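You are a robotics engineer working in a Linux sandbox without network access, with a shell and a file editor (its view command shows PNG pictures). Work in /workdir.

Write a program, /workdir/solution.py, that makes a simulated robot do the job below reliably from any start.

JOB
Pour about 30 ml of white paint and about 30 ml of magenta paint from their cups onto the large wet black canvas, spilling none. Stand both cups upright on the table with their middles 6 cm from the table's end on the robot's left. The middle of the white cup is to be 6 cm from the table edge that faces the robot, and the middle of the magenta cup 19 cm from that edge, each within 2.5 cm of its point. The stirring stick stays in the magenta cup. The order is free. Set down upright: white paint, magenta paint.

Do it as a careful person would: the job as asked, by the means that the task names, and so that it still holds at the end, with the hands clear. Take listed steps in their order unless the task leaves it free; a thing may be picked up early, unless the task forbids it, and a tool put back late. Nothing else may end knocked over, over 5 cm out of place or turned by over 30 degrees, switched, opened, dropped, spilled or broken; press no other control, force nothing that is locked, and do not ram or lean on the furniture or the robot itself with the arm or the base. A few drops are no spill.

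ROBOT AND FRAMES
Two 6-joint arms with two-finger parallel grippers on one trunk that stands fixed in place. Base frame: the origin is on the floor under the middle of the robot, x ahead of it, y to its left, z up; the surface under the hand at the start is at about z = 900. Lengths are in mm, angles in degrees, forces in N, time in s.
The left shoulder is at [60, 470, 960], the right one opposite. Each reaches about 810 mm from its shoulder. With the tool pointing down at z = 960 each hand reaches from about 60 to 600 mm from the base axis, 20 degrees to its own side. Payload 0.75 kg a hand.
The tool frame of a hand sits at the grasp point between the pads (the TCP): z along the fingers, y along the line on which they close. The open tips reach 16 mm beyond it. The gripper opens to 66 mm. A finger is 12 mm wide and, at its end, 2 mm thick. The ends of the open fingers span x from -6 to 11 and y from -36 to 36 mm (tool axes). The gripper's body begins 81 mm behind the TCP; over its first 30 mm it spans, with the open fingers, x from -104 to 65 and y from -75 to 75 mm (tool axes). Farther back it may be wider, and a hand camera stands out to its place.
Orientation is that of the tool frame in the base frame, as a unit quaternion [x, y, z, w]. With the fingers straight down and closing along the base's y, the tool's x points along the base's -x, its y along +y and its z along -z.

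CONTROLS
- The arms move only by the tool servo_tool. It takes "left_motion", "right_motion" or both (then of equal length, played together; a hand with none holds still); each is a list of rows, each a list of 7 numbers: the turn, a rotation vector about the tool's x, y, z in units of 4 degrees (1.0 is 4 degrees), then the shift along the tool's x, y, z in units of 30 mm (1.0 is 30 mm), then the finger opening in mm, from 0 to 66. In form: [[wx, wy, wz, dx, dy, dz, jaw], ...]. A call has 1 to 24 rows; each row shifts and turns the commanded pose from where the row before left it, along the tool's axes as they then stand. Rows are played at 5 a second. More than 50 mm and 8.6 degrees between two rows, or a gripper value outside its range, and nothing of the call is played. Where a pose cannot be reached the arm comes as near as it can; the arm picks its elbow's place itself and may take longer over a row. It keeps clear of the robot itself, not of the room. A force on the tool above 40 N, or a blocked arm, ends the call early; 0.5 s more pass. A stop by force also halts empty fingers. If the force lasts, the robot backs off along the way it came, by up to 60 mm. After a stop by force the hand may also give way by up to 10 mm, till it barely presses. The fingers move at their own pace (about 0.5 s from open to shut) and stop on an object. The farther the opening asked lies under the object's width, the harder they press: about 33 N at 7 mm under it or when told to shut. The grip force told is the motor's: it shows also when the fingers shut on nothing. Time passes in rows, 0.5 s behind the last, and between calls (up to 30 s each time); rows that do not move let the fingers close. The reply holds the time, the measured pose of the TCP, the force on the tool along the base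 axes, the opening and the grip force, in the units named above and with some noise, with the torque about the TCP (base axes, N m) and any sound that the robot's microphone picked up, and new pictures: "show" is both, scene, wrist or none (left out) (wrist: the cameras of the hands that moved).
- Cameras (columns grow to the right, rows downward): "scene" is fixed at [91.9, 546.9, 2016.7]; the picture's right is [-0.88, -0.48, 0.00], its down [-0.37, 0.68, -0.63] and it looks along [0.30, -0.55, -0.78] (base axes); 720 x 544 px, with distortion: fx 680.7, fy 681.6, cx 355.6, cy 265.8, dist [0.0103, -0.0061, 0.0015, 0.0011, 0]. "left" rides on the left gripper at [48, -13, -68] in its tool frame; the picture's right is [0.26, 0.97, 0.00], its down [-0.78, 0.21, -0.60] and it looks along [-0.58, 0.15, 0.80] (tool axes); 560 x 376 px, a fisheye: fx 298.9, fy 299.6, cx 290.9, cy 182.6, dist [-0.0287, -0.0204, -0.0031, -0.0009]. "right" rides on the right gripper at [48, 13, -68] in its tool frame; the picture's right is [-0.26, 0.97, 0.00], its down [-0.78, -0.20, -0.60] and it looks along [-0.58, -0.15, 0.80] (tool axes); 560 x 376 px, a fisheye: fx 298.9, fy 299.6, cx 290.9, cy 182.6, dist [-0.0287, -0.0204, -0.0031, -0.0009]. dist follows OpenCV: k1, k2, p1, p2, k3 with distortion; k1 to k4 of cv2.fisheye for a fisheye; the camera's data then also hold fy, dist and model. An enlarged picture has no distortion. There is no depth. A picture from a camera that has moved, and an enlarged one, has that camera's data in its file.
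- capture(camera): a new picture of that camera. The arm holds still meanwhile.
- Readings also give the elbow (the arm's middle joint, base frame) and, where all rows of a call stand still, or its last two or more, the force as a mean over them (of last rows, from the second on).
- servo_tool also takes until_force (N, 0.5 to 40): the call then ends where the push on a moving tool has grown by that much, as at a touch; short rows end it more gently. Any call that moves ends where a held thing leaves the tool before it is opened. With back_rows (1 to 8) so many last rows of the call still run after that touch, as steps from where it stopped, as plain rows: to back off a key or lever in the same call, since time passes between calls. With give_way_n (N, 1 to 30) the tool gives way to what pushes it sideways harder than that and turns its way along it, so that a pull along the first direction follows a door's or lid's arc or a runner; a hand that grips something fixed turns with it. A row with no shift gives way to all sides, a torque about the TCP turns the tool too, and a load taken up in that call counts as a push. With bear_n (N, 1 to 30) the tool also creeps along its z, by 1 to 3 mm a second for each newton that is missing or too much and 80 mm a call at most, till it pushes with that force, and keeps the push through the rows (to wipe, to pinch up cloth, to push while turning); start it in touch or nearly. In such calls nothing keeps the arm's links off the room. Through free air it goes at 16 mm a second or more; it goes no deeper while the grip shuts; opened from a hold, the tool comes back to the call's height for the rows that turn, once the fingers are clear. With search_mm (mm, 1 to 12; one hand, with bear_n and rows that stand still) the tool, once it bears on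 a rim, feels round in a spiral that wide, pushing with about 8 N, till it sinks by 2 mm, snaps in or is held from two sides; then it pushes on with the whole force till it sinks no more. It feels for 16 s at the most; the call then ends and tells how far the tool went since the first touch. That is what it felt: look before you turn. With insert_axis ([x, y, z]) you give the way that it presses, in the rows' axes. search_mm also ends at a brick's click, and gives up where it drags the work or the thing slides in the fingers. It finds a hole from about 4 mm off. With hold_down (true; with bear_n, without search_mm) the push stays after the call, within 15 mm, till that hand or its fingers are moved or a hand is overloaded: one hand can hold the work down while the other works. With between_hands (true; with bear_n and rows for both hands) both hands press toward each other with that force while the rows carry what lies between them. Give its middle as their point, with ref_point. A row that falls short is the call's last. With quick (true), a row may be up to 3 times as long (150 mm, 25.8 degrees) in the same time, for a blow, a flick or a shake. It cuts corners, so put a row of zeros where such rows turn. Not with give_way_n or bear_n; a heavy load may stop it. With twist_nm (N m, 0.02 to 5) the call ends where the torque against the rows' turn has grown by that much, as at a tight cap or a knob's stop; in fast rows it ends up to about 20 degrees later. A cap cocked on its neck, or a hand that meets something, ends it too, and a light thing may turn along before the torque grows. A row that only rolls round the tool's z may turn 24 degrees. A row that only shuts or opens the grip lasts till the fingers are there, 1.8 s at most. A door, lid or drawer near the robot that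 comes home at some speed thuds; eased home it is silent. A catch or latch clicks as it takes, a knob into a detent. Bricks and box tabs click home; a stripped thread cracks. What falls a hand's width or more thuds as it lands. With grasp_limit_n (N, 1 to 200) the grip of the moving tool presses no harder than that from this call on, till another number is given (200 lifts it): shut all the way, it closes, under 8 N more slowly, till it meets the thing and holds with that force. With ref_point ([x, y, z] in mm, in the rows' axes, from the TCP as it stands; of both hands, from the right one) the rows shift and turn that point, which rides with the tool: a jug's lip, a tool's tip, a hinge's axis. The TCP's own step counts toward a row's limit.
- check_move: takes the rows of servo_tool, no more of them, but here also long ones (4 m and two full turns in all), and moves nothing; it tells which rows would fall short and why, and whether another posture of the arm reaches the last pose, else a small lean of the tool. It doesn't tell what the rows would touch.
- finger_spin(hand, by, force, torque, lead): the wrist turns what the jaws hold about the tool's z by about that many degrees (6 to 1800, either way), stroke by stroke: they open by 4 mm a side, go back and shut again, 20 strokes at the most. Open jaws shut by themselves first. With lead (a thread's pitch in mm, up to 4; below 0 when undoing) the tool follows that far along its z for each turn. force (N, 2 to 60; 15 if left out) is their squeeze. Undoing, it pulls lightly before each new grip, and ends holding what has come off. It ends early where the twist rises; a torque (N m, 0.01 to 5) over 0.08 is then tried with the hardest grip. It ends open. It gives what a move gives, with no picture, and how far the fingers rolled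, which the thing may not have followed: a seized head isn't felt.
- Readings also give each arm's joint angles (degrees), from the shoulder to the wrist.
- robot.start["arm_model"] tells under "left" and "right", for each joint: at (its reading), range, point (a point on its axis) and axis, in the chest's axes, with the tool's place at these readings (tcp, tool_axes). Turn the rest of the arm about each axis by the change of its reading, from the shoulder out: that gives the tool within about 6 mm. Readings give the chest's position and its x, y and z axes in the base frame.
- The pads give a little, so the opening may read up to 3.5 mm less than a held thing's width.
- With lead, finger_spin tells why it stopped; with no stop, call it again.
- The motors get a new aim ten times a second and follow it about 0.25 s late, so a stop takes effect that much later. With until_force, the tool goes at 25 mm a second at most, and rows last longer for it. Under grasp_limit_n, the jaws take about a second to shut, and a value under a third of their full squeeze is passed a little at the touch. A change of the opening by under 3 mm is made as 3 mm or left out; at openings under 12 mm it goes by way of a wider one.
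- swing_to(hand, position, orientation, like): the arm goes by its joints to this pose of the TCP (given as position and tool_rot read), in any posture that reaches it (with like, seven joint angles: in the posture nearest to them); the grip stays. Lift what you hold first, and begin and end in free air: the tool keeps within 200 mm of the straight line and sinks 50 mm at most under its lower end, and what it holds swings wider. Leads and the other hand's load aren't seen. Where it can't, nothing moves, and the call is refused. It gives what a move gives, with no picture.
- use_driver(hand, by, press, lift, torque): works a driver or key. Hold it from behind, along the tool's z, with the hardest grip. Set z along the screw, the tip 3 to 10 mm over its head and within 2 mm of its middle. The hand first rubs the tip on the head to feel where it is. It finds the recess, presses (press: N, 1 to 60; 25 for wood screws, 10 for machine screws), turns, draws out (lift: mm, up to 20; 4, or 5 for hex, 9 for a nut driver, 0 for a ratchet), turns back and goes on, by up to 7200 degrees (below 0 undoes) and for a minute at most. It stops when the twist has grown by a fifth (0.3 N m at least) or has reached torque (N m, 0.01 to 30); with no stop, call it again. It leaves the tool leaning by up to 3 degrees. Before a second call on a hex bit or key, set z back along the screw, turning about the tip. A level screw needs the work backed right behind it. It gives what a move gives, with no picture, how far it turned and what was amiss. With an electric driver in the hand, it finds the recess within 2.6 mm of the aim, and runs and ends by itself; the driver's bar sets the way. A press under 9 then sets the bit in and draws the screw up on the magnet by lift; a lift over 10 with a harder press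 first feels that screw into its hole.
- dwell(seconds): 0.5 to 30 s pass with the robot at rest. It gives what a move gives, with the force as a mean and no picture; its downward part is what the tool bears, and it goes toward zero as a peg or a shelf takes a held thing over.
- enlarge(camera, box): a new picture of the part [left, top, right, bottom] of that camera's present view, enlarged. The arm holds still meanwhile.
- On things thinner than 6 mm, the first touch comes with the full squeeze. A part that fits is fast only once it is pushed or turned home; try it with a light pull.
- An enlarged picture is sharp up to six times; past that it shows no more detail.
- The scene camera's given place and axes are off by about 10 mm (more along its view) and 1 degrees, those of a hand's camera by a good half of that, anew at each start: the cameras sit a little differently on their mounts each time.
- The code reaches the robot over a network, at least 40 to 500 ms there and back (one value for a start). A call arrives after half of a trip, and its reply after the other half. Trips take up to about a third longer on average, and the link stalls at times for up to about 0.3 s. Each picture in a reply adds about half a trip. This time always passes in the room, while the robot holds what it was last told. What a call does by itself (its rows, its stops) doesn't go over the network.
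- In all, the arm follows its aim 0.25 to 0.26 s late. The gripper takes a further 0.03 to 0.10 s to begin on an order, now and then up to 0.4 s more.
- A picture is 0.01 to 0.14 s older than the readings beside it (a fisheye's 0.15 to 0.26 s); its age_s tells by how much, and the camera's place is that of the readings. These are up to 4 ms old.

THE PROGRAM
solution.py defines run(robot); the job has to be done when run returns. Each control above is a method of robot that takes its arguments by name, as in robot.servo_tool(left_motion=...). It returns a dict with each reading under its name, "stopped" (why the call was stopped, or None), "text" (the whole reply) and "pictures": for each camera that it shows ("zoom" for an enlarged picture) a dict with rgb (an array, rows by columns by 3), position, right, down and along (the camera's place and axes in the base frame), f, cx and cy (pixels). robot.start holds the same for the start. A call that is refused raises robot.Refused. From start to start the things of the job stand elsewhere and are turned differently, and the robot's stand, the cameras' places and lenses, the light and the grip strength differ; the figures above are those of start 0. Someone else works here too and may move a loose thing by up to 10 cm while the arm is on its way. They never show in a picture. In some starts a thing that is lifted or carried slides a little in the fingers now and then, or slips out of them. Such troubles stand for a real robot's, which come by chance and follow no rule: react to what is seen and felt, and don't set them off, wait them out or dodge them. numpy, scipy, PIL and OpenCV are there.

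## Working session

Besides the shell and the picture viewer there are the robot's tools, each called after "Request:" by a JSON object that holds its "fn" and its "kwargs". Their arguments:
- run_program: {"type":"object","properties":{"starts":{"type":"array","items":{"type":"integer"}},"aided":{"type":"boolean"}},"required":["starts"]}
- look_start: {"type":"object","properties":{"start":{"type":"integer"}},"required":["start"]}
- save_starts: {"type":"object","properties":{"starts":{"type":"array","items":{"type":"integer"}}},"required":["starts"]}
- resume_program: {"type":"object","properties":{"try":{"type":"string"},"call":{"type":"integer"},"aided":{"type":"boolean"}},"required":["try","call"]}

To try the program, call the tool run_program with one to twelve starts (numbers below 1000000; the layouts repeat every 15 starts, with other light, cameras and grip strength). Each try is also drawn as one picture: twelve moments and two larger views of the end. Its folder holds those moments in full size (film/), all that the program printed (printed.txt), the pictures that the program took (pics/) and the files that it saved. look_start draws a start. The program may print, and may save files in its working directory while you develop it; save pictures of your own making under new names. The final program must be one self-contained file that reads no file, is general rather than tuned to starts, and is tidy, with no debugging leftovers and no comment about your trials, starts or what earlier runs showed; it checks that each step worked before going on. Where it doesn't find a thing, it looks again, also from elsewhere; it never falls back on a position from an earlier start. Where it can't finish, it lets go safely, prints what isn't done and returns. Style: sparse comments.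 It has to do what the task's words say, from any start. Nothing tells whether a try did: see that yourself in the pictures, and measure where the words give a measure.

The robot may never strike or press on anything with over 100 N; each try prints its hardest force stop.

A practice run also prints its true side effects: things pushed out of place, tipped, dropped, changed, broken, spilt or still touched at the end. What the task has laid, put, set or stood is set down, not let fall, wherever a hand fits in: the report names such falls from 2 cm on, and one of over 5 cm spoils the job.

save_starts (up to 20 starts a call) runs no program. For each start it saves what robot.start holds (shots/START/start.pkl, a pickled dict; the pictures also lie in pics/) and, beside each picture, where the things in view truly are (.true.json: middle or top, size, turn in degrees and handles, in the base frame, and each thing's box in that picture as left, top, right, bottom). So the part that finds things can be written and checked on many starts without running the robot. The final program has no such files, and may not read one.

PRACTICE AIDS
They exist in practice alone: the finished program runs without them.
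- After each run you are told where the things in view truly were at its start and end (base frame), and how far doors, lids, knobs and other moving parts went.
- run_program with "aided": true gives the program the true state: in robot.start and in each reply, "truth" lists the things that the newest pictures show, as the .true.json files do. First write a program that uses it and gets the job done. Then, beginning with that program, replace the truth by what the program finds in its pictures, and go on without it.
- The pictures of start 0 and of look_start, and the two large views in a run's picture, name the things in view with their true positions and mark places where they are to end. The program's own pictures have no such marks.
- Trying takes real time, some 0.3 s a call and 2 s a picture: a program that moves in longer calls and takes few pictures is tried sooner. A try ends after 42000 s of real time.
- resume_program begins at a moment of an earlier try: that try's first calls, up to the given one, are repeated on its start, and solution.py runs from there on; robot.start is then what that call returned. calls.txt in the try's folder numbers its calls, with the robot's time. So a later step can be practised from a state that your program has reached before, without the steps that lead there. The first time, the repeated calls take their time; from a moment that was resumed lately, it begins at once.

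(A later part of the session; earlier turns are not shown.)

View /tmp/b.png

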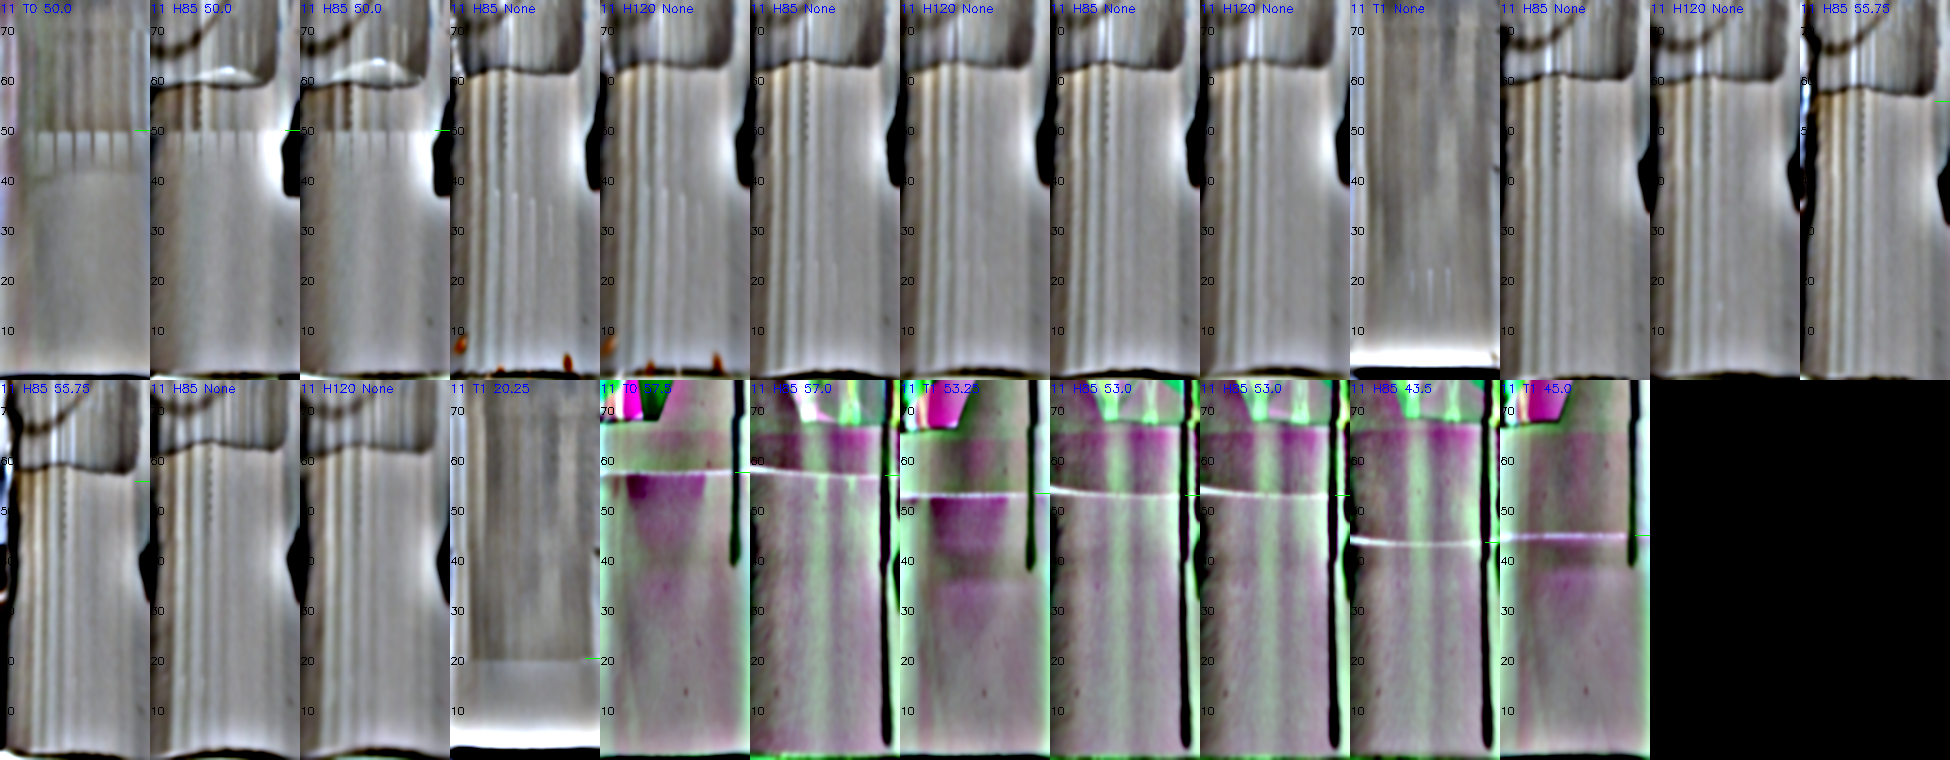

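View /workdir/runs/016_start11/film.png

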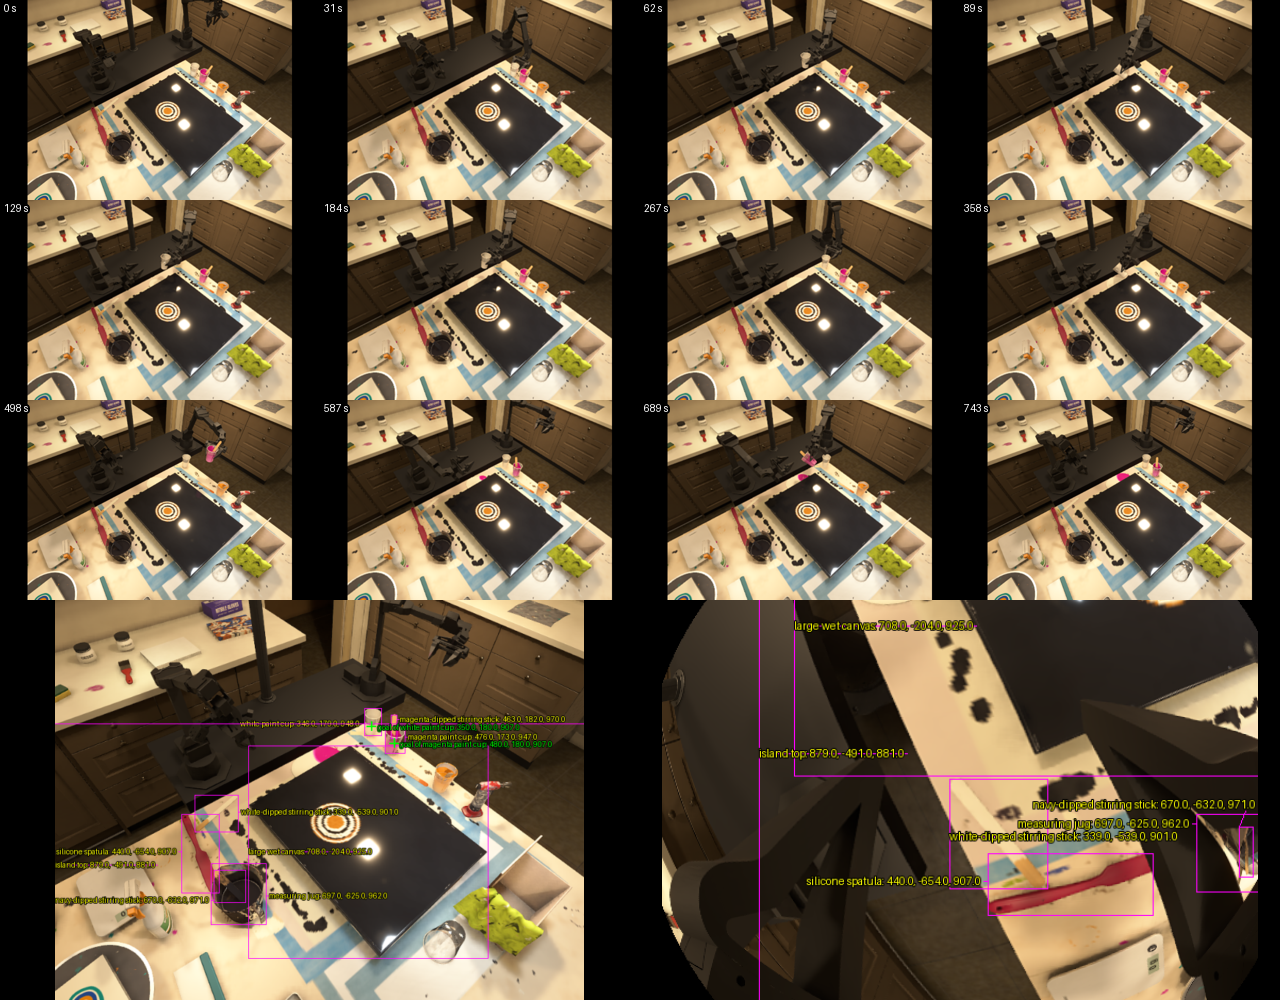

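```bash
cd /workdir/dev; ls; cat mk.sh; wc -l src/*; cat src/a_core.py src/b_scene.py
```

```text
an9.py
cal1.py
cal2.py
cal3.py
cal4.py
drop.py
ds.py
ed.py
fake.py
fin.pkl
fin0.py
fin1.py
fin2.py
gt.pkl
gt.py
he1.pkl
he1.py
hl.py
kin.py
land.py
land2.py
lev.py
levset.pkl
lib0.py
meas1.py
mk.sh
mklev.py
mont.py
ov.py
ov2.py
p1.py
p2.py
p3.py
p4.py
p5.py
p6.py
p7.py
p8.py
reach.py
rp.py
src
src_v1
src_v2
t2.py
t_chain.py
t_close.py
t_col.py
t_col2.py
t_col3.py
t_lev.py
t_mount.py
t_plan.py
t_post.py
t_pud.py
t_reach.py
t_scene.py
t_survey.py
t_watch.py
tr.py
v_core.py
#!/bin/bash
cd /workdir/dev/src; cat a_core.py b_scene.py c_hand.py d_cups.py e_plan.py f_job.py ${1:+z_debug.py} > /workdir/solution.py; python -m py_compile /workdir/solution.py && wc -l /workdir/solution.py; rm -rf /workdir/__pycache__
  204 src/a_core.py
  105 src/b_scene.py
  170 src/c_hand.py
  120 src/d_cups.py
  113 src/e_plan.py
  420 src/f_job.py
   70 src/z_debug.py
 1202 total
"""Pours 30 ml of white and of magenta paint on the canvas and stands the cups at the table's left end.

The left hand carries the cups; the right hand's camera watches the paint land. Lengths are in mm.
"""
import copy
import itertools
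from collections import namedtuple

import cv2
import numpy as np
from scipy.optimize import brentq, least_squares
from scipy.spatial.transform import Rotation

UP = np.array([0.0, 0.0, 1.0])
TABLE_Z, TABLE_THICK = 900.0, 37.0
CANVAS_SIZE, CANVAS_Z, CANVAS_THICK = np.array([610.0, 466.0]), 950.0, 20.0

# Radii of the foot, the wall's top and the rim; height; top of what stands in it.
Shape = namedtuple("Shape", "foot top rim height tall")
SHAPES = {"white": Shape(21.7, 32.5, 33.7, 96.0, 96.0),
          "magenta": Shape(23.7, 35.4, 36.7, 94.0, 145.0),
          "other": Shape(23.0, 34.0, 35.0, 96.0, 145.0)}
# The same cups as their edges show in a whole fisheye picture.
LOOKS = {"white": Shape(21.2, 33.8, 35.2, 97.9, 0),
         "magenta": Shape(21.9, 36.8, 36.6, 98.1, 0),
         "other": Shape(21.6, 35.5, 36.0, 98.0, 0)}
# From the table's near left corner.
GOALS = {"white": np.array([60.0, -60.0, 0.0]), "magenta": np.array([190.0, -60.0, 0.0])}
AMOUNT_ML = 30.0


class Trouble(Exception):
    pass


# ---------------------------------------------------------------- geometry

def turn(axis, degrees=1.0):
    return Rotation.from_rotvec(np.radians(degrees) * np.asarray(axis, float)).as_matrix()


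def turn_vector(rotation):
    return np.degrees(Rotation.from_matrix(rotation).as_rotvec())


def level_way(degrees):
    a = np.radians(degrees)
    return np.stack([np.cos(a), np.sin(a), np.zeros_like(a)], axis=-1)


def bearing(vector):
    return np.degrees(np.arctan2(vector[..., 1], vector[..., 0]))


def at_height(xy, z):
    return np.array([xy[0], xy[1], z], float)


def apart(a, b):
    return np.linalg.norm((np.asarray(a) - b)[..., :2], axis=-1)


def lattice(*ranges):
    return np.stack(np.meshgrid(*ranges, indexing="ij"), axis=-1).reshape(-1, len(ranges)).astype(float)


def spread(half, step):
    return np.arange(-half, half + step / 2, step)


# An outline is a pair of arrays: points and their tangents.

def segment(a, b, n):
    a, b = np.asarray(a, float)[..., None, :], np.asarray(b, float)[..., None, :]
    points = a + (b - a) * np.linspace(0, 1, n)[:, None]
    return points, np.broadcast_to((b - a) / np.linalg.norm(b - a, axis=-1, keepdims=True), points.shape)


def arc(centre, radius, degrees):
    out = level_way(degrees)
    points = centre[..., None, :] + radius * out
    return points, np.broadcast_to(np.cross(UP, out), points.shape)


def joined(*outlines):
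    return tuple(np.concatenate(part, axis=-2) for part in zip(*outlines))


def placed(outline, rotation, position):
    return outline[0] @ rotation.T + np.asarray(position)[..., None, :], outline[1] @ rotation.T


# ---------------------------------------------------------------- pictures

class View:
    """A picture with its camera and its edges."""

    def __init__(self, picture):
        self.eye = np.array(picture["position"], float)
        self.axes = Rotation.from_matrix([picture["right"], picture["down"], picture["along"]]).as_matrix()
        self.focal = np.array([picture["f"], picture.get("fy") or picture["f"]])
        self.centre = np.array([picture["cx"], picture["cy"]])
        self.fisheye = picture.get("model") == "fisheye"
        self.dist = np.zeros(5) if picture.get("dist") is None else np.array(picture["dist"], float)
        self.rgb = cv2.GaussianBlur(np.asarray(picture["rgb"], np.float32), (0, 0), 1.0)
        self.colour = self.rgb / max(float(np.percentile(self.rgb.mean(axis=2), 95)), 1.0)
        log = np.log(self.colour + 0.15)
        self.gx, self.gy = cv2.Scharr(log, -1, 1, 0) / 32, cv2.Scharr(log, -1, 0, 1) / 32
        self.usable = np.zeros(self.rgb.shape[:2], np.float32)
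        self.usable[3:-3, 3:-3] = 1

    def moved(self, rotation=np.eye(3), about=0.0, shift=0.0):
        other = copy.copy(self)
        other.eye = about + rotation @ (self.eye - about) + shift
        other.axes = self.axes @ rotation.T
        return other

    def blurred(self, pixels):
        other = copy.copy(self)
        other.gx, other.gy = (cv2.GaussianBlur(g, (0, 0), pixels) * pixels for g in (self.gx, self.gy))
        return other

    def project(self, points):
        c = (np.asarray(points, float) - self.eye) @ self.axes.T
        d = self.dist
        if self.fisheye:
            r = np.hypot(c[..., 0], c[..., 1]) + 1e-9
            t = np.minimum(np.arctan2(r, c[..., 2]), 1.3)
            t2 = t * t
            xy = c[..., :2] * (t * (1 + t2 * (d[0] + t2 * (d[1] + t2 * (d[2] + t2 * d[3])))) / r)[..., None]
        else:
            x, y = (np.clip(c[..., i] / np.maximum(c[..., 2], 1), -1.5, 1.5) for i in (0, 1))
            r2 = x * x + y * y
            k = 1 + r2 * (d[0] + r2 * (d[1] + r2 * d[4]))
            xy = np.stack([x * k + 2 * d[2] * x * y + d[3] * (r2 + 2 * x * x),
                           y * k + 2 * d[3] * x * y + d[2] * (r2 + 2 * y * y)], axis=-1)
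        return xy * self.focal + self.centre

    def trace(self, outline):
        """Pixels of an outline, and unit normals that point to its left."""
        uv = self.project(outline[0])
        t = self.project(outline[0] + 0.2 * outline[1]) - uv
        t /= np.linalg.norm(t, axis=-1, keepdims=True) + 1e-12
        return uv, np.stack([t[..., 1], -t[..., 0]], axis=-1)

    @staticmethod
    def sample(image, uv):
        n = uv.size // 2
        maps = np.zeros((-(-n // 1024) * 1024, 2), np.float32)
        maps[:n] = uv.reshape(-1, 2)
        got = cv2.remap(image, maps.reshape(-1, 1024, 2), None, cv2.INTER_LINEAR)
        return got.reshape(len(maps), -1)[:n].reshape(uv.shape[:-1] + image.shape[2:])

    def from_above(self, image, middle, half, step):
        """The level plane through a point as a map indexed by x and y, and the places of its cells."""
        cells = spread(half, step)
        places = (middle + lattice(cells, cells, [0])).reshape(len(cells), len(cells), 3)
        return self.sample(image, self.project(places)), places

    def edge(self, uv, normal, sign):
        """Strength of an edge across the normal; with a sign, only of one that brightens that way."""
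        gx, gy = self.sample(self.gx, uv), self.sample(self.gy, uv)
        nx, ny = normal[..., :1], normal[..., 1:]
        across, along = gx * nx + gy * ny, gx * ny - gy * nx
        strength = sign * across.mean(axis=-1) if sign else np.sqrt((across ** 2).mean(axis=-1))
        return np.maximum(strength - np.sqrt((along ** 2).mean(axis=-1)), 0) * self.sample(self.usable, uv)

    def match(self, outline, sign=0, faint=0.03, least_seen=0.7):
        """How much of an outline lies on edges, from 0 to 1."""
        uv, normal = self.trace(outline)
        strength = self.edge(uv, normal, sign)
        seen = self.sample(self.usable, uv).mean(axis=-1)
        return (strength / (strength + faint)).mean(axis=-1) / np.maximum(seen, least_seen)

    def snap(self, outline, reach, sign):
        """The nearest strong edge to each point of an outline: pixel, normal and weight."""
        uv, normal = self.trace(outline)
        steps = spread(reach, 0.25)
        e = self.edge(uv[:, None] + steps[:, None] * normal[:, None], normal[:, None], sign)
        peak = np.zeros_like(e)
        peak[:, 1:-1] = np.where((e[:, 1:-1] >= e[:, :-2]) & (e[:, 1:-1] > e[:, 2:]), e[:, 1:-1], 0)
        peak /= peak + 0.02
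        k = np.argmax(peak * np.exp(-0.7 * (steps / reach) ** 2), axis=1)
        return uv + steps[k, None] * normal, normal, peak[np.arange(len(k)), k]


def align(model, start, scatter, reaches, mean=0.0):
    """Fits parameters, known to about scatter, so that each (view, outline, sign) of model(p) lies on edges."""
    p = np.array(start, float)
    for reach in reaches:
        marks = [view.snap(outline, reach, sign) for view, outline, sign in model(p)]
        soft = max(1.0, reach / 3)

        def misses(q):
            return np.concatenate([((view.project(outline[0]) - uv) * normal).sum(axis=1)
                                   for (view, outline, _), (uv, normal, _) in zip(model(q), marks)])

        for _ in range(2):
            weights = np.concatenate([m[2] for m in marks]) / np.sqrt(soft ** 2 + misses(p) ** 2) / 2
            p = least_squares(lambda q: np.r_[misses(q) * weights, (q - mean) / scatter],
                              p, method="lm", max_nfev=4 * (len(p) + 1)).x
    return p


# ---------------------------------------------------------------- table and canvas

def table_edges(eye, corner, length=450.0):
    """The table's left end and its near edge, each with the underside's edge if that shows."""
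    sides = [([length, 0, 0], [8, 0, 0], 40, eye[1] > corner[1]), ([0, -6, 0], [0, -125, 0], 24, eye[0] < corner[0])]
    edges = []
    for a, b, n, side_shows in sides:
        top = segment(a, b, n)
        edges.append(joined(top, placed(top, np.eye(3), -TABLE_THICK * UP)) if side_shows else top)
    return edges


def guess_corner(view):
    """Where the table's two edges meet in the scene picture, and their turn."""
    coarse = view.blurred(2.0)
    best = (-1.0, None)
    for x, y in lattice(np.arange(200, 451, 50), np.arange(75, 426, 50)):
        places = lattice(x + spread(24, 6), y + spread(24, 6), [TABLE_Z])
        for yaw in (-2, 0, 2):
            score = np.prod([coarse.match(placed(edge, turn(UP, yaw), places), 1, 0.15)
                             for edge in table_edges(view.eye, (x, y), 700)], axis=0)
            if score.max() > best[0]:
                best = (score.max(), (places[score.argmax()], yaw))
    return best[1]


class Canvas:
    """The canvas's top. Its near end sags where its feet stand off the table."""

    def __init__(self, x, y, yaw, sag=0.0, lean=0.0):
        self.middle = np.array([x, y, CANVAS_Z - np.radians(sag) * CANVAS_SIZE[0] / 2])
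        self.axes = turn([lean, -sag, 0]) @ turn(UP, yaw)

    def margin(self, points):
        flat = (np.asarray(points)[..., :2] - self.middle[:2]) @ self.axes[:2, :2]
        return (CANVAS_SIZE / 2 - np.abs(flat)).min(axis=-1)

    def height(self, point):
        return self.middle[2] - (point - self.middle)[:2] @ self.axes[:2, 2]

    def silhouette(self, eye):
        corners = np.array([[1, 1], [-1, 1], [-1, -1], [1, -1], [1, 1]]) * CANVAS_SIZE / 2
        eye = (eye - self.middle) @ self.axes
        sides = []
        for a, b in zip(corners, corners[1:]):
            out = (a + b) / 2
            z = -CANVAS_THICK if eye[:2] @ out > out @ out else 0.0
            sides.append(segment(at_height(a + 0.04 * (b - a), z), at_height(b + 0.04 * (a - b), z), 40))
        return placed(joined(*sides), self.axes, self.middle)


def guess_canvas(view, corner):
    """Where a dark rectangle of the canvas's size lies on the bright table."""
    step, band = 6.0, 40.0
    dark = (view.colour.mean(axis=2) < 0.3).astype(np.float32) - 0.5
    chart, places = view.from_above(dark * view.usable, at_height(corner + [350, -480, 0], CANVAS_Z - 10), 780, step)
    cells = spread(420, step)
    around = lattice(cells, cells)
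    best = (-np.inf, None)
    for yaw in np.arange(-45, 135, 3):
        margin = Canvas(0, 0, yaw).margin(around).reshape(len(cells), -1)
        pattern = np.select([margin > band, margin > 0, margin > -band], [0.3, 1.0, -1.0]).astype(np.float32)
        score = cv2.matchTemplate(chart, pattern, cv2.TM_CCORR)
        i, j = np.array(np.unravel_index(score.argmax(), score.shape)) + len(cells) // 2
        if score.max() > best[0]:
            best = (score.max(), np.array([*places[i, j, :2], yaw]))
    return best[1]


def read_scene(picture):
    """The table's near left corner and the canvas, or None."""
    view = View(picture)
    corner, yaw = guess_corner(view)
    view = view.moved(turn(UP, -yaw), corner)
    edges = table_edges(view.eye, corner, 1100) + [segment([0, -750, 0], [0, -1350, 0], 30)]
    edges = [placed(edge, np.eye(3), corner) for edge in edges]

    def camera(p):
        return view.moved(turn(p[:3]), corner, p[3:6])

    def table(p):
        return [(camera(p), edge, 1) for edge in edges]

    def both(p):
        return table(p) + [(camera(p), Canvas(*p[6:]).silhouette(view.eye), -1)]

    scatter = np.array([1, 1, 1.5, 15, 15, 15, 50, 50, 10, 0.7, 0.7])
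    square = align(table, np.zeros(6), scatter[:6], [6, 4, 2])
    coarse = camera(square).blurred(1.5)
    guess = guess_canvas(coarse, corner)
    shifts = lattice(spread(36, 3), spread(36, 3), [0])
    fits = []
    for sag in (0.0, 3.3):
        tries = [(turned, coarse.match(placed(Canvas(*guess + [0, 0, turned], sag).silhouette(view.eye),
                                              np.eye(3), shifts), -1, 0.1)) for turned in spread(4, 1)]
        turned, score = max(tries, key=lambda t: t[1].max())
        canvas = [*guess + shifts[score.argmax()] + [0, 0, turned], sag, 0]
        fits.append(align(both, [*square, *canvas], scatter, [6, 4, 3, 2], np.r_[np.zeros(6), canvas]))
    scores = [[seen.match(outline, sign, 0.06) for seen, outline, sign in both(p)] for p in fits]
    best = np.argmax([score[-1] for score in scores])
    if min(scores[best][:2]) < 0.25 or scores[best][-1] < 0.3:
        return None
    return corner, Canvas(*fits[best][6:])
```

```bash
cd /workdir/dev; cat src/f_job.py
```

```text
# ---------------------------------------------------------------- watching the paint

def volume(shape, level):
    """The ml in an upright cup."""
    z = np.linspace(1.5, level, 100)
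    return np.mean(np.pi * (wall_radius(shape, z) - 0.5) ** 2) * np.ptp(z) / 1000


def capacity(shape, tilt):
    """The ml that a cup keeps at this tilt."""
    z = np.linspace(1.5, shape.height, 200)
    r = wall_radius(shape, z) - 0.5
    x = np.clip((r[-1] - (shape.height - z) / np.tan(np.radians(tilt))) / r, -1, 1)
    return np.mean(r * r * (np.arccos(x) - x * np.sqrt(1 - x * x))) * np.ptp(z) / 1000


def brim_tilt(shape, ml):
    return brentq(lambda tilt: capacity(shape, tilt) - np.clip(ml, 2, 200), 5, 89.9)


def face_cup(sight, error, foot, shape, search):
    """The error of a hand whose camera looks at a cup, searched for so many mm, or None."""
    view = sight(error)
    shifts = lattice(spread(search, search / 20), spread(search, search / 20), spread(search, search / 5)) @ view.axes
    blur = view.focal[0] / np.linalg.norm(foot - view.eye) * search / 30
    score = view.blurred(blur).match(placed(cup_outline(view.eye, foot, shape), np.eye(3), -shifts), 0, 0.06)

    def model(e):
        return [(sight(e), cup_outline(sight(e).eye, foot, shape), 0)]

    def quality(e):
        return sight(e).match(cup_outline(sight(e).eye, foot, shape))

    best = max((align(model, error + np.r_[0, 0, 0, shift], np.array([3.5, 3.5, 3.5, 15, 15, 15]),
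                      [4 * blur, 3 * blur, 2 * blur, 3, 3], error)
                for shift in itertools.islice(peaks(shifts, score, 0, search / 5), 5)), key=quality, default=error)
    return best if quality(best) > 0.35 else None


def paint_level(view, foot, name):
    """The height at which the paint meets the cup's near wall, or None.

    Both walls are coated. White paint is brighter than its coat; magenta has a bright rim.
    """
    step, around = 0.25, np.arange(-35, 55, 0.5)
    heights = np.arange(0, 70, step)
    wall = [arc(foot + z * UP, wall_radius(SHAPES[name], z), bearing(view.eye - foot) + around)[0] for z in heights]
    shade = np.log(view.sample(view.rgb, view.project(wall)) + 8)[..., 1:].mean(axis=2)
    shade = cv2.GaussianBlur(shade, (0, 0), sigmaX=4, sigmaY=1.5)
    below, above = np.roll(shade, 5, axis=0), np.roll(shade, -5, axis=0)
    mark, lowest, highest = (below - above, 12, 56) if name == "white" else (1.5 * shade - above - below / 2, 6, 62)
    rows = np.flatnonzero((heights > lowest) & (heights < highest))
    lines = [np.take_along_axis(mark, rows[:, None] + np.rint(slant * np.sin(np.radians(around)) / step).astype(int), 0)
             for slant in spread(3, 0.5)]
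    score = np.percentile(lines, [30, 45, 60], axis=2).mean(axis=0).max(axis=0)
    score -= np.median(score)
    levels = list(peaks(heights[rows, None], score, max(0.025, 0.6 * score.max()), 4))
    return min(levels)[0] if levels else None


class Watch:
    """The right hand's camera on the held cup, and on the spot where its paint is to land."""
    HEADINGS, HALF, STEP = (88, 66, 102, 77), 130.0, 1.25

    def __init__(self, hand, name, spot):
        self.hand, self.name, self.spot = hand, name, spot
        self.sight, self.before = None, None

    def look_from(self, post, cup):
        """Gives how poor the view from there is, and the ml in the cup or None."""
        hand = self.hand
        for _ in range(2):
            hand.move(backed(post, 0, 20), rest=1)
            hand.settle(post, 12)
            hand.steer(hand.aim, rest=3)
            self.sight, expected = hand.sight(hand.picture()), hand.pose.position
            _, error = self.find_cup(cup, 140, 60)
            if error is None:
                return np.inf, None
            hand.error = error
            if np.linalg.norm(hand.pose.position - expected) < 18:
                break
        ml, (paint, places) = self.contents(cup), self.chart()
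        return np.mean(paint[apart(places, self.spot) < 45] > 1) + 0.3 * (ml is None), ml

    def take_post(self, cup):
        """Sets the hand where it sees the paint in the cup, and the spot free of glare. Gives the ml, or None."""
        posts = [Pose(cup.middle - 220 * level_way(heading) + 15 * level_way(heading - 90) + 35 * UP, facing(heading, -4))
                 for heading in self.HEADINGS]
        posts, flaws = [post for post in posts if self.hand.reaches([post])] or posts[1:2], []
        for post in posts:
            flaw, ml = self.look_from(post, cup)
            if flaw < 0.01:
                return ml
            flaws.append(flaw)
        flaw, ml = self.look_from(posts[np.argmin(flaws)], cup)
        if ml is None and flaw > 0.5:
            raise Trouble(f"the right hand's camera gets no view of the {self.name} paint")
        return ml

    def find_cup(self, cup, half, search):
        """Enlarges the held cup. Gives that sight, and the hand's error by it or None."""
        hand, view = self.hand, self.sight(self.hand.error)
        corner = np.clip(view.project(cup.middle) - half, 0, np.array(view.usable.shape[::-1]) - 2 * half).astype(int)
        reply = hand.robot.enlarge(camera=hand.side, box=[*corner.tolist(), *(corner + 2 * half).tolist()])
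        sight = hand.sight(reply["pictures"]["zoom"])
        return sight, face_cup(sight, hand.error, cup.foot, SHAPES[self.name], search)

    def contents(self, cup):
        """The ml in the held cup, or None."""
        shape = SHAPES[self.name]
        for half, search in ((85, 20), (120, 40)):
            sight, error = self.find_cup(cup, half, search)
            level = None if error is None else paint_level(sight(error), cup.foot, self.name)
            if level:
                lean = cup.axis @ level_way(bearing(sight(error).eye - cup.foot))
                return volume(shape, level - lean * wall_radius(shape, level))
        return None

    def chart(self):
        """The canvas round the spot from above: over 1 where it looks like paint or is hidden. Also the places."""
        view = self.sight(self.hand.error)
        colours = view.rgb / np.percentile(view.rgb.max(axis=2), 98)
        paint = colours.min(axis=2) / 0.25 if self.name == "white" else colours @ np.float32([1, -2, 1]) / 0.3
        return view.from_above(np.where(view.usable > 0, paint, np.float32(2)), self.spot, self.HALF, self.STEP)

    def puddle(self, radius):
        """The area of the paint that has landed near the spot since the first call."""
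        self.sight = self.hand.sight(self.hand.picture())
        paint, places = self.chart()
        if self.before is None:
            self.before = cv2.dilate(paint, np.ones((5, 5)))
        fresh = cv2.morphologyEx((paint - self.before > 1).astype(np.uint8), cv2.MORPH_OPEN, np.ones((3, 3)))
        # The cup itself shows beyond the spot.
        middle = self.spot - 15 * level_way(bearing(self.hand.pose.axes[:, 2]))
        return fresh[apart(places, middle) < radius].sum() * self.STEP ** 2


# ---------------------------------------------------------------- the job

# Where the left hand looks from: offset from the table's corner, heading and pitch.
LOOKOUTS = [((100, 220, 260), -80, 17), ((250, 250, 170), -80, 15), ((150, 250, 190), -90, 12),
            ((220, 170, 270), -85, 25), ((130, 110, 290), -80, 30)]
GRIP_N = 4.0
# Thick paint runs only once the cup is about this many degrees past the brim.
RUN_LAG, STEEPEST = 3.0, 79.0
# A pour counts as done from so many ml on; a ml covers about so many square mm.
ENOUGH_ML, AREA_PER_ML = 24.5, 280.0
Grasp = namedtuple("Grasp", "name foot heading pitch height upward width")
HeldCup = namedtuple("HeldCup", "foot middle axis")


class Job:
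    def __init__(self, robot):
        self.robot = robot
        self.left, self.right = Hand(robot, "left"), Hand(robot, "right")
        self.bench, self.grasp, self.among_cups = None, None, False
        self.poured, self.filled = dict.fromkeys(GOALS, 0.0), {}

    def scene(self):
        return read_scene(self.robot.capture(camera="scene")["pictures"]["scene"])

    def rest(self, hand):
        side = np.sign(hand.shoulder[1])
        hand.move(Pose(np.array([400.0, 420.0 * side, 1180.0]), facing(-80 * side, 70)), mm=40, degrees=8)

    def begin(self):
        found = self.scene()
        for hand in (self.left, self.right):
            self.rest(hand)
            found = found or self.scene()
        if not found:
            raise Trouble("the table and the canvas were not found")
        self.bench = Bench(self.left, *found)

    def survey(self):
        """Finds the table's corner and the cups, from further places where need be."""
        left, bench = self.left, self.bench
        bench.cups = {}
        for offset, heading, pitch in LOOKOUTS:
            pose = Pose(bench.corner + offset, facing(heading, pitch))
            left.move(pose, mm=40, degrees=8, rest=1)
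            left.settle(pose, 25)
            sight = left.look()
            error = find_table_end(sight, bench.corner)
            if error is None:
                continue
            bench.tint = table_tint(sight(error), bench.corner)
            cups = spot_cups(sight(error), bench.corner, bench.tint)
            left.error, cups, shows = fit_cups(sight, [error], left.error, left.doubt, bench.corner, cups, 40)
            bench.cups.update({name: foot for name, foot in cups.items()
                               if shows[name] > 0.43 and paint_in(sight(left.error), foot, bench.tint) == name})
            if all(name in bench.cups for name in GOALS):
                return

    def look_closely(self, name):
        left, bench, sight = self.left, self.bench, self.left.look()
        near = {other: foot for other, foot in bench.cups.items() if other in GOALS and apart(foot, bench.cups[name]) < 170}
        guesses = [left.error, *guess_errors(sight, left.error, bench.corner, near, name, bench.tint)]
        error, cups, shows = fit_cups(sight, guesses, left.error, left.doubt, bench.corner, near, 6)
        if shows[name] < 0.36 or shows["table"] < 0.2 or paint_in(sight(error), cups[name], bench.tint) != name:
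            raise Trouble(f"the {name} cup is not where it was")
        left.error, left.doubt, bench.cups[name] = error, np.array([2, 2, 2, 8, 8, 5]), cups[name]

    def pick(self, name, heading, pitch):
        left, cups = self.left, self.bench.cups

        def grasp():
            return holding(cups[name], heading, pitch)

        left.move(backed(self.bench.entry(grasp()), 20, 30))
        self.among_cups = True
        left.move(backed(grasp(), 135, 25), rest=1)
        left.settle(backed(grasp(), 135, 25), 12)
        self.look_closely(name)
        for _ in range(4):
            left.nudge(backed(grasp(), 72), mm=20, rest=2)
            self.look_closely(name)
            if abs((grasp().position - left.pose.position) @ grasp().axes[:, 1]) < 8:
                break
        for back in (48, 28, 0):
            left.nudge(backed(grasp(), back), mm=10, rest=1)
        left.grip(0, grasp_limit_n=GRIP_N)
        height = left.pose.position[2] - TABLE_Z
        if abs(left.width + 2 - 2 * wall_radius(SHAPES[name], height)) > 5:
            raise Trouble(f"the fingers missed the {name} cup")
        self.grasp = Grasp(name, cups[name], heading, pitch, height, left.pose.axes.T @ UP, left.width)
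        left.steer(backed(left.aim, 0, 100), mm=12)
        self.check_grip()
        left.move(overhead(grasp()), mm=20)
        self.check_grip()

    def holds(self):
        return self.grasp is not None and self.left.width > self.grasp.width - 12

    def check_grip(self):
        if not self.holds():
            raise Trouble("the cup has left the fingers")

    def held_height(self):
        """How high the fingers are on the cup, which gets wider as it slides down."""
        shape = SHAPES[self.grasp.name]
        slid = (self.left.width - self.grasp.width) / 2 * shape.height / (shape.top - shape.foot)
        return self.grasp.height + np.clip(slid - 1, 0, 30)

    def cup_axis(self):
        return self.left.pose.axes @ self.grasp.upward

    def tilt(self):
        return np.degrees(np.arccos(min(self.cup_axis()[2], 1)))

    def tip_by(self, degrees_more, **how):
        self.left.steer(tipped(self.left.aim, bearing(self.cup_axis()), degrees_more), **how)
        self.check_grip()

    def show(self, plan):
        """Holds the cup upright before the right hand's camera, till its paint lies level."""
        left = self.left
        if self.tilt() > 20:
            self.tip_by(30 - self.tilt(), degrees=4, rest=8)
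            left.nudge(backed(plan.shown, 0, 10), mm=15, degrees=3, rest=1)
        else:
            left.move(backed(plan.shown, 0, 35), mm=15, rest=1)
        left.settle(plan.shown, 15)
        left.nudge(plan.shown, 0.7, rest=20)
        self.check_grip()
        foot = left.pose.position - self.held_height() * UP - GRASP_DEPTH * level_way(bearing(left.pose.axes[:, 2]))
        return HeldCup(foot, foot + 48 * UP, self.cup_axis())

    def tip(self, plan, tilt):
        """Brings the cup's lip over the spot, and up to a tilt at which nothing runs yet."""
        pose = tipped(plan.pose, plan.toward, min(40, tilt - 4))
        self.left.nudge(backed(pose, 0, 12), mm=15, degrees=3, rest=1)
        self.left.settle(pose, 10)
        self.tip_by(tilt - self.tilt() - 1, degrees=2, rest=3)

    def let_run(self, tilt):
        """Tilts slowly this far, and waits for the paint to stop running. Gives the tilt reached."""
        for _ in range(8):
            if self.tilt() < min(tilt, STEEPEST) - 0.3:
                self.tip_by(min(tilt - self.tilt(), STEEPEST - self.tilt(), 4), degrees=0.2, rest=2)
        self.left.steer(self.left.aim, rest=23)
        return self.tilt()

    def find_onset(self, watch, last):
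        """Tilts by degrees till paint lands. Gives the tilt at which it began to run, or None."""
        watch.puddle(65)
        for _ in range(30):
            self.tip_by(1, rest=7)
            area = watch.puddle(65)
            if area > 40:
                return self.tilt() - min(area / 900, 1.2)
            if self.tilt() > last:
                break
        return None

    def plan_pouring(self, name):
        self.rest(self.right)
        bench, found = self.bench, self.scene()
        if found:
            corner, canvas = found
            canvas.middle += bench.corner - corner
            if apart(canvas.middle, bench.canvas.middle) > 30:
                bench.canvas = canvas
        return bench.plan_pouring(name, self.grasp.pitch)

    def pour(self, name):
        """Tilts the cup past the onset by as much as holds the amount, and tops up by the level in the cup."""
        shape, plan = SHAPES[name], self.plan_pouring(name)
        watch = Watch(self.right, name, plan.spot)
        if not self.right.error.any():
            self.right.error[3:] = self.left.error[3:]
        self.left.move(overhead(plan.shown), mm=20, degrees=3)
        seen = watch.take_post(self.show(plan))
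        if seen:
            self.poured[name] = self.filled.setdefault(name, seen + self.poured[name]) - seen
        earlier, due = self.poured[name], AMOUNT_ML - self.poured[name]
        if earlier > ENOUGH_ML:
            return
        self.tip(plan, brim_tilt(shape, seen) - 3 if seen else 46)
        self.bench.puddles.append(plan.spot)
        onset = self.find_onset(watch, brim_tilt(shape, seen) + 7.5 if seen else 66)
        self.poured[name] += due / 2
        full = seen or capacity(shape, (onset or self.tilt()) - RUN_LAG)
        lag = onset - brim_tilt(shape, full) if onset else RUN_LAG
        tilt = brim_tilt(shape, full - due) + lag if onset else self.tilt()
        for top_up in range(3):
            if top_up:
                self.tip(plan, tilt - 2)
                tilt = brim_tilt(shape, full - due + 1) + lag
            tilt = self.let_run(tilt)
            cup = self.show(plan)
            kept, area = seen and watch.contents(cup), watch.puddle(110)
            if kept and (full - kept > 15 or area < 15 * AREA_PER_ML):
                gone = full - kept
            elif area < 15 * AREA_PER_ML and (onset or not seen):
                gone = area / AREA_PER_ML
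            else:
                gone = full - capacity(shape, tilt - lag)
            self.poured[name], lag = earlier + gone, tilt - brim_tilt(shape, full - gone)
            if self.poured[name] > ENOUGH_ML:
                break

    def put(self, back_home):
        """Stands the held cup as near its goal as there is room, or else where it was."""
        left, grasp = self.left, self.grasp
        if self.tilt() > 20:
            left.steer(tipped(backed(left.aim, 0, 50), bearing(self.cup_axis()), -self.tilt()), degrees=4, rest=5)
        place = None if back_home else self.bench.place_for(grasp.name, grasp.pitch)
        foot, heading = place or (grasp.foot, grasp.heading)
        pose = holding(foot, heading, grasp.pitch, self.held_height())
        left.move(overhead(left.pose), mm=20)
        left.move(overhead(pose), mm=20, degrees=3)
        left.move(backed(pose, 0, 60), mm=15, rest=1)
        self.check_grip()
        pose = holding(foot, heading, grasp.pitch, self.held_height())
        for up in (30, 10, -2, -2, -2, -2):
            if left.pose.position[2] > pose.position[2] + max(up, 1):
                left.nudge(backed(pose, 0, up), mm=6, rest=1)
        if left.pose.position[2] > pose.position[2] + 12 or apart(left.pose.position, pose.position) > 25:
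            raise Trouble(f"the {grasp.name} cup did not come down on the table")
        self.bench.cups[grasp.name] = foot

    def free_hand(self):
        """Sets down what the left hand holds and draws the hand back. False if it can't."""
        left = self.left
        for attempt in range(4):
            if not self.among_cups:
                break
            try:
                if self.holds():
                    self.put(attempt > 1)
                self.grasp = None
                left.grip(OPEN)
                left.steer(backed(left.aim, 50), mm=10)
                left.move(backed(self.bench.entry(left.pose), 0, 30), mm=25)
                self.among_cups = False
            except Trouble as trouble:
                print(trouble)
        return not self.among_cups

    def unfinished(self, within):
        notes = {}
        for name in GOALS:
            foot = self.bench.cups.get(name) if self.bench else None
            if self.poured[name] <= ENOUGH_ML:
                notes[name] = f"only {self.poured[name]:.0f} ml of the {name} paint are poured"
            elif foot is None or apart(foot, self.bench.goal(name)) > within:
                notes[name] = f"the {name} cup is not seen to stand at its place"
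        return notes

    def serve(self):
        """Takes up one cup that needs it, and pours from it if that is due. False if there is none."""
        if self.bench is None:
            self.begin()
        self.survey()
        for name in self.unfinished(15):
            way = name in self.bench.cups and self.bench.way_in(name, self.bench.cups[name])
            if way:
                self.pick(name, *way)
                if self.poured[name] <= ENOUGH_ML and way[1] < 25:
                    self.pour(name)
                return True
        return False


def run(robot):
    job = Job(robot)
    for _ in range(8):
        try:
            if not job.serve():
                job.rest(job.right)
                break
        except Trouble as trouble:
            print(trouble)
        if not job.free_hand():
            print("Not done: the left hand could not be freed")
            break
    for note in job.unfinished(25).values():
        print("Not done:", note)
```

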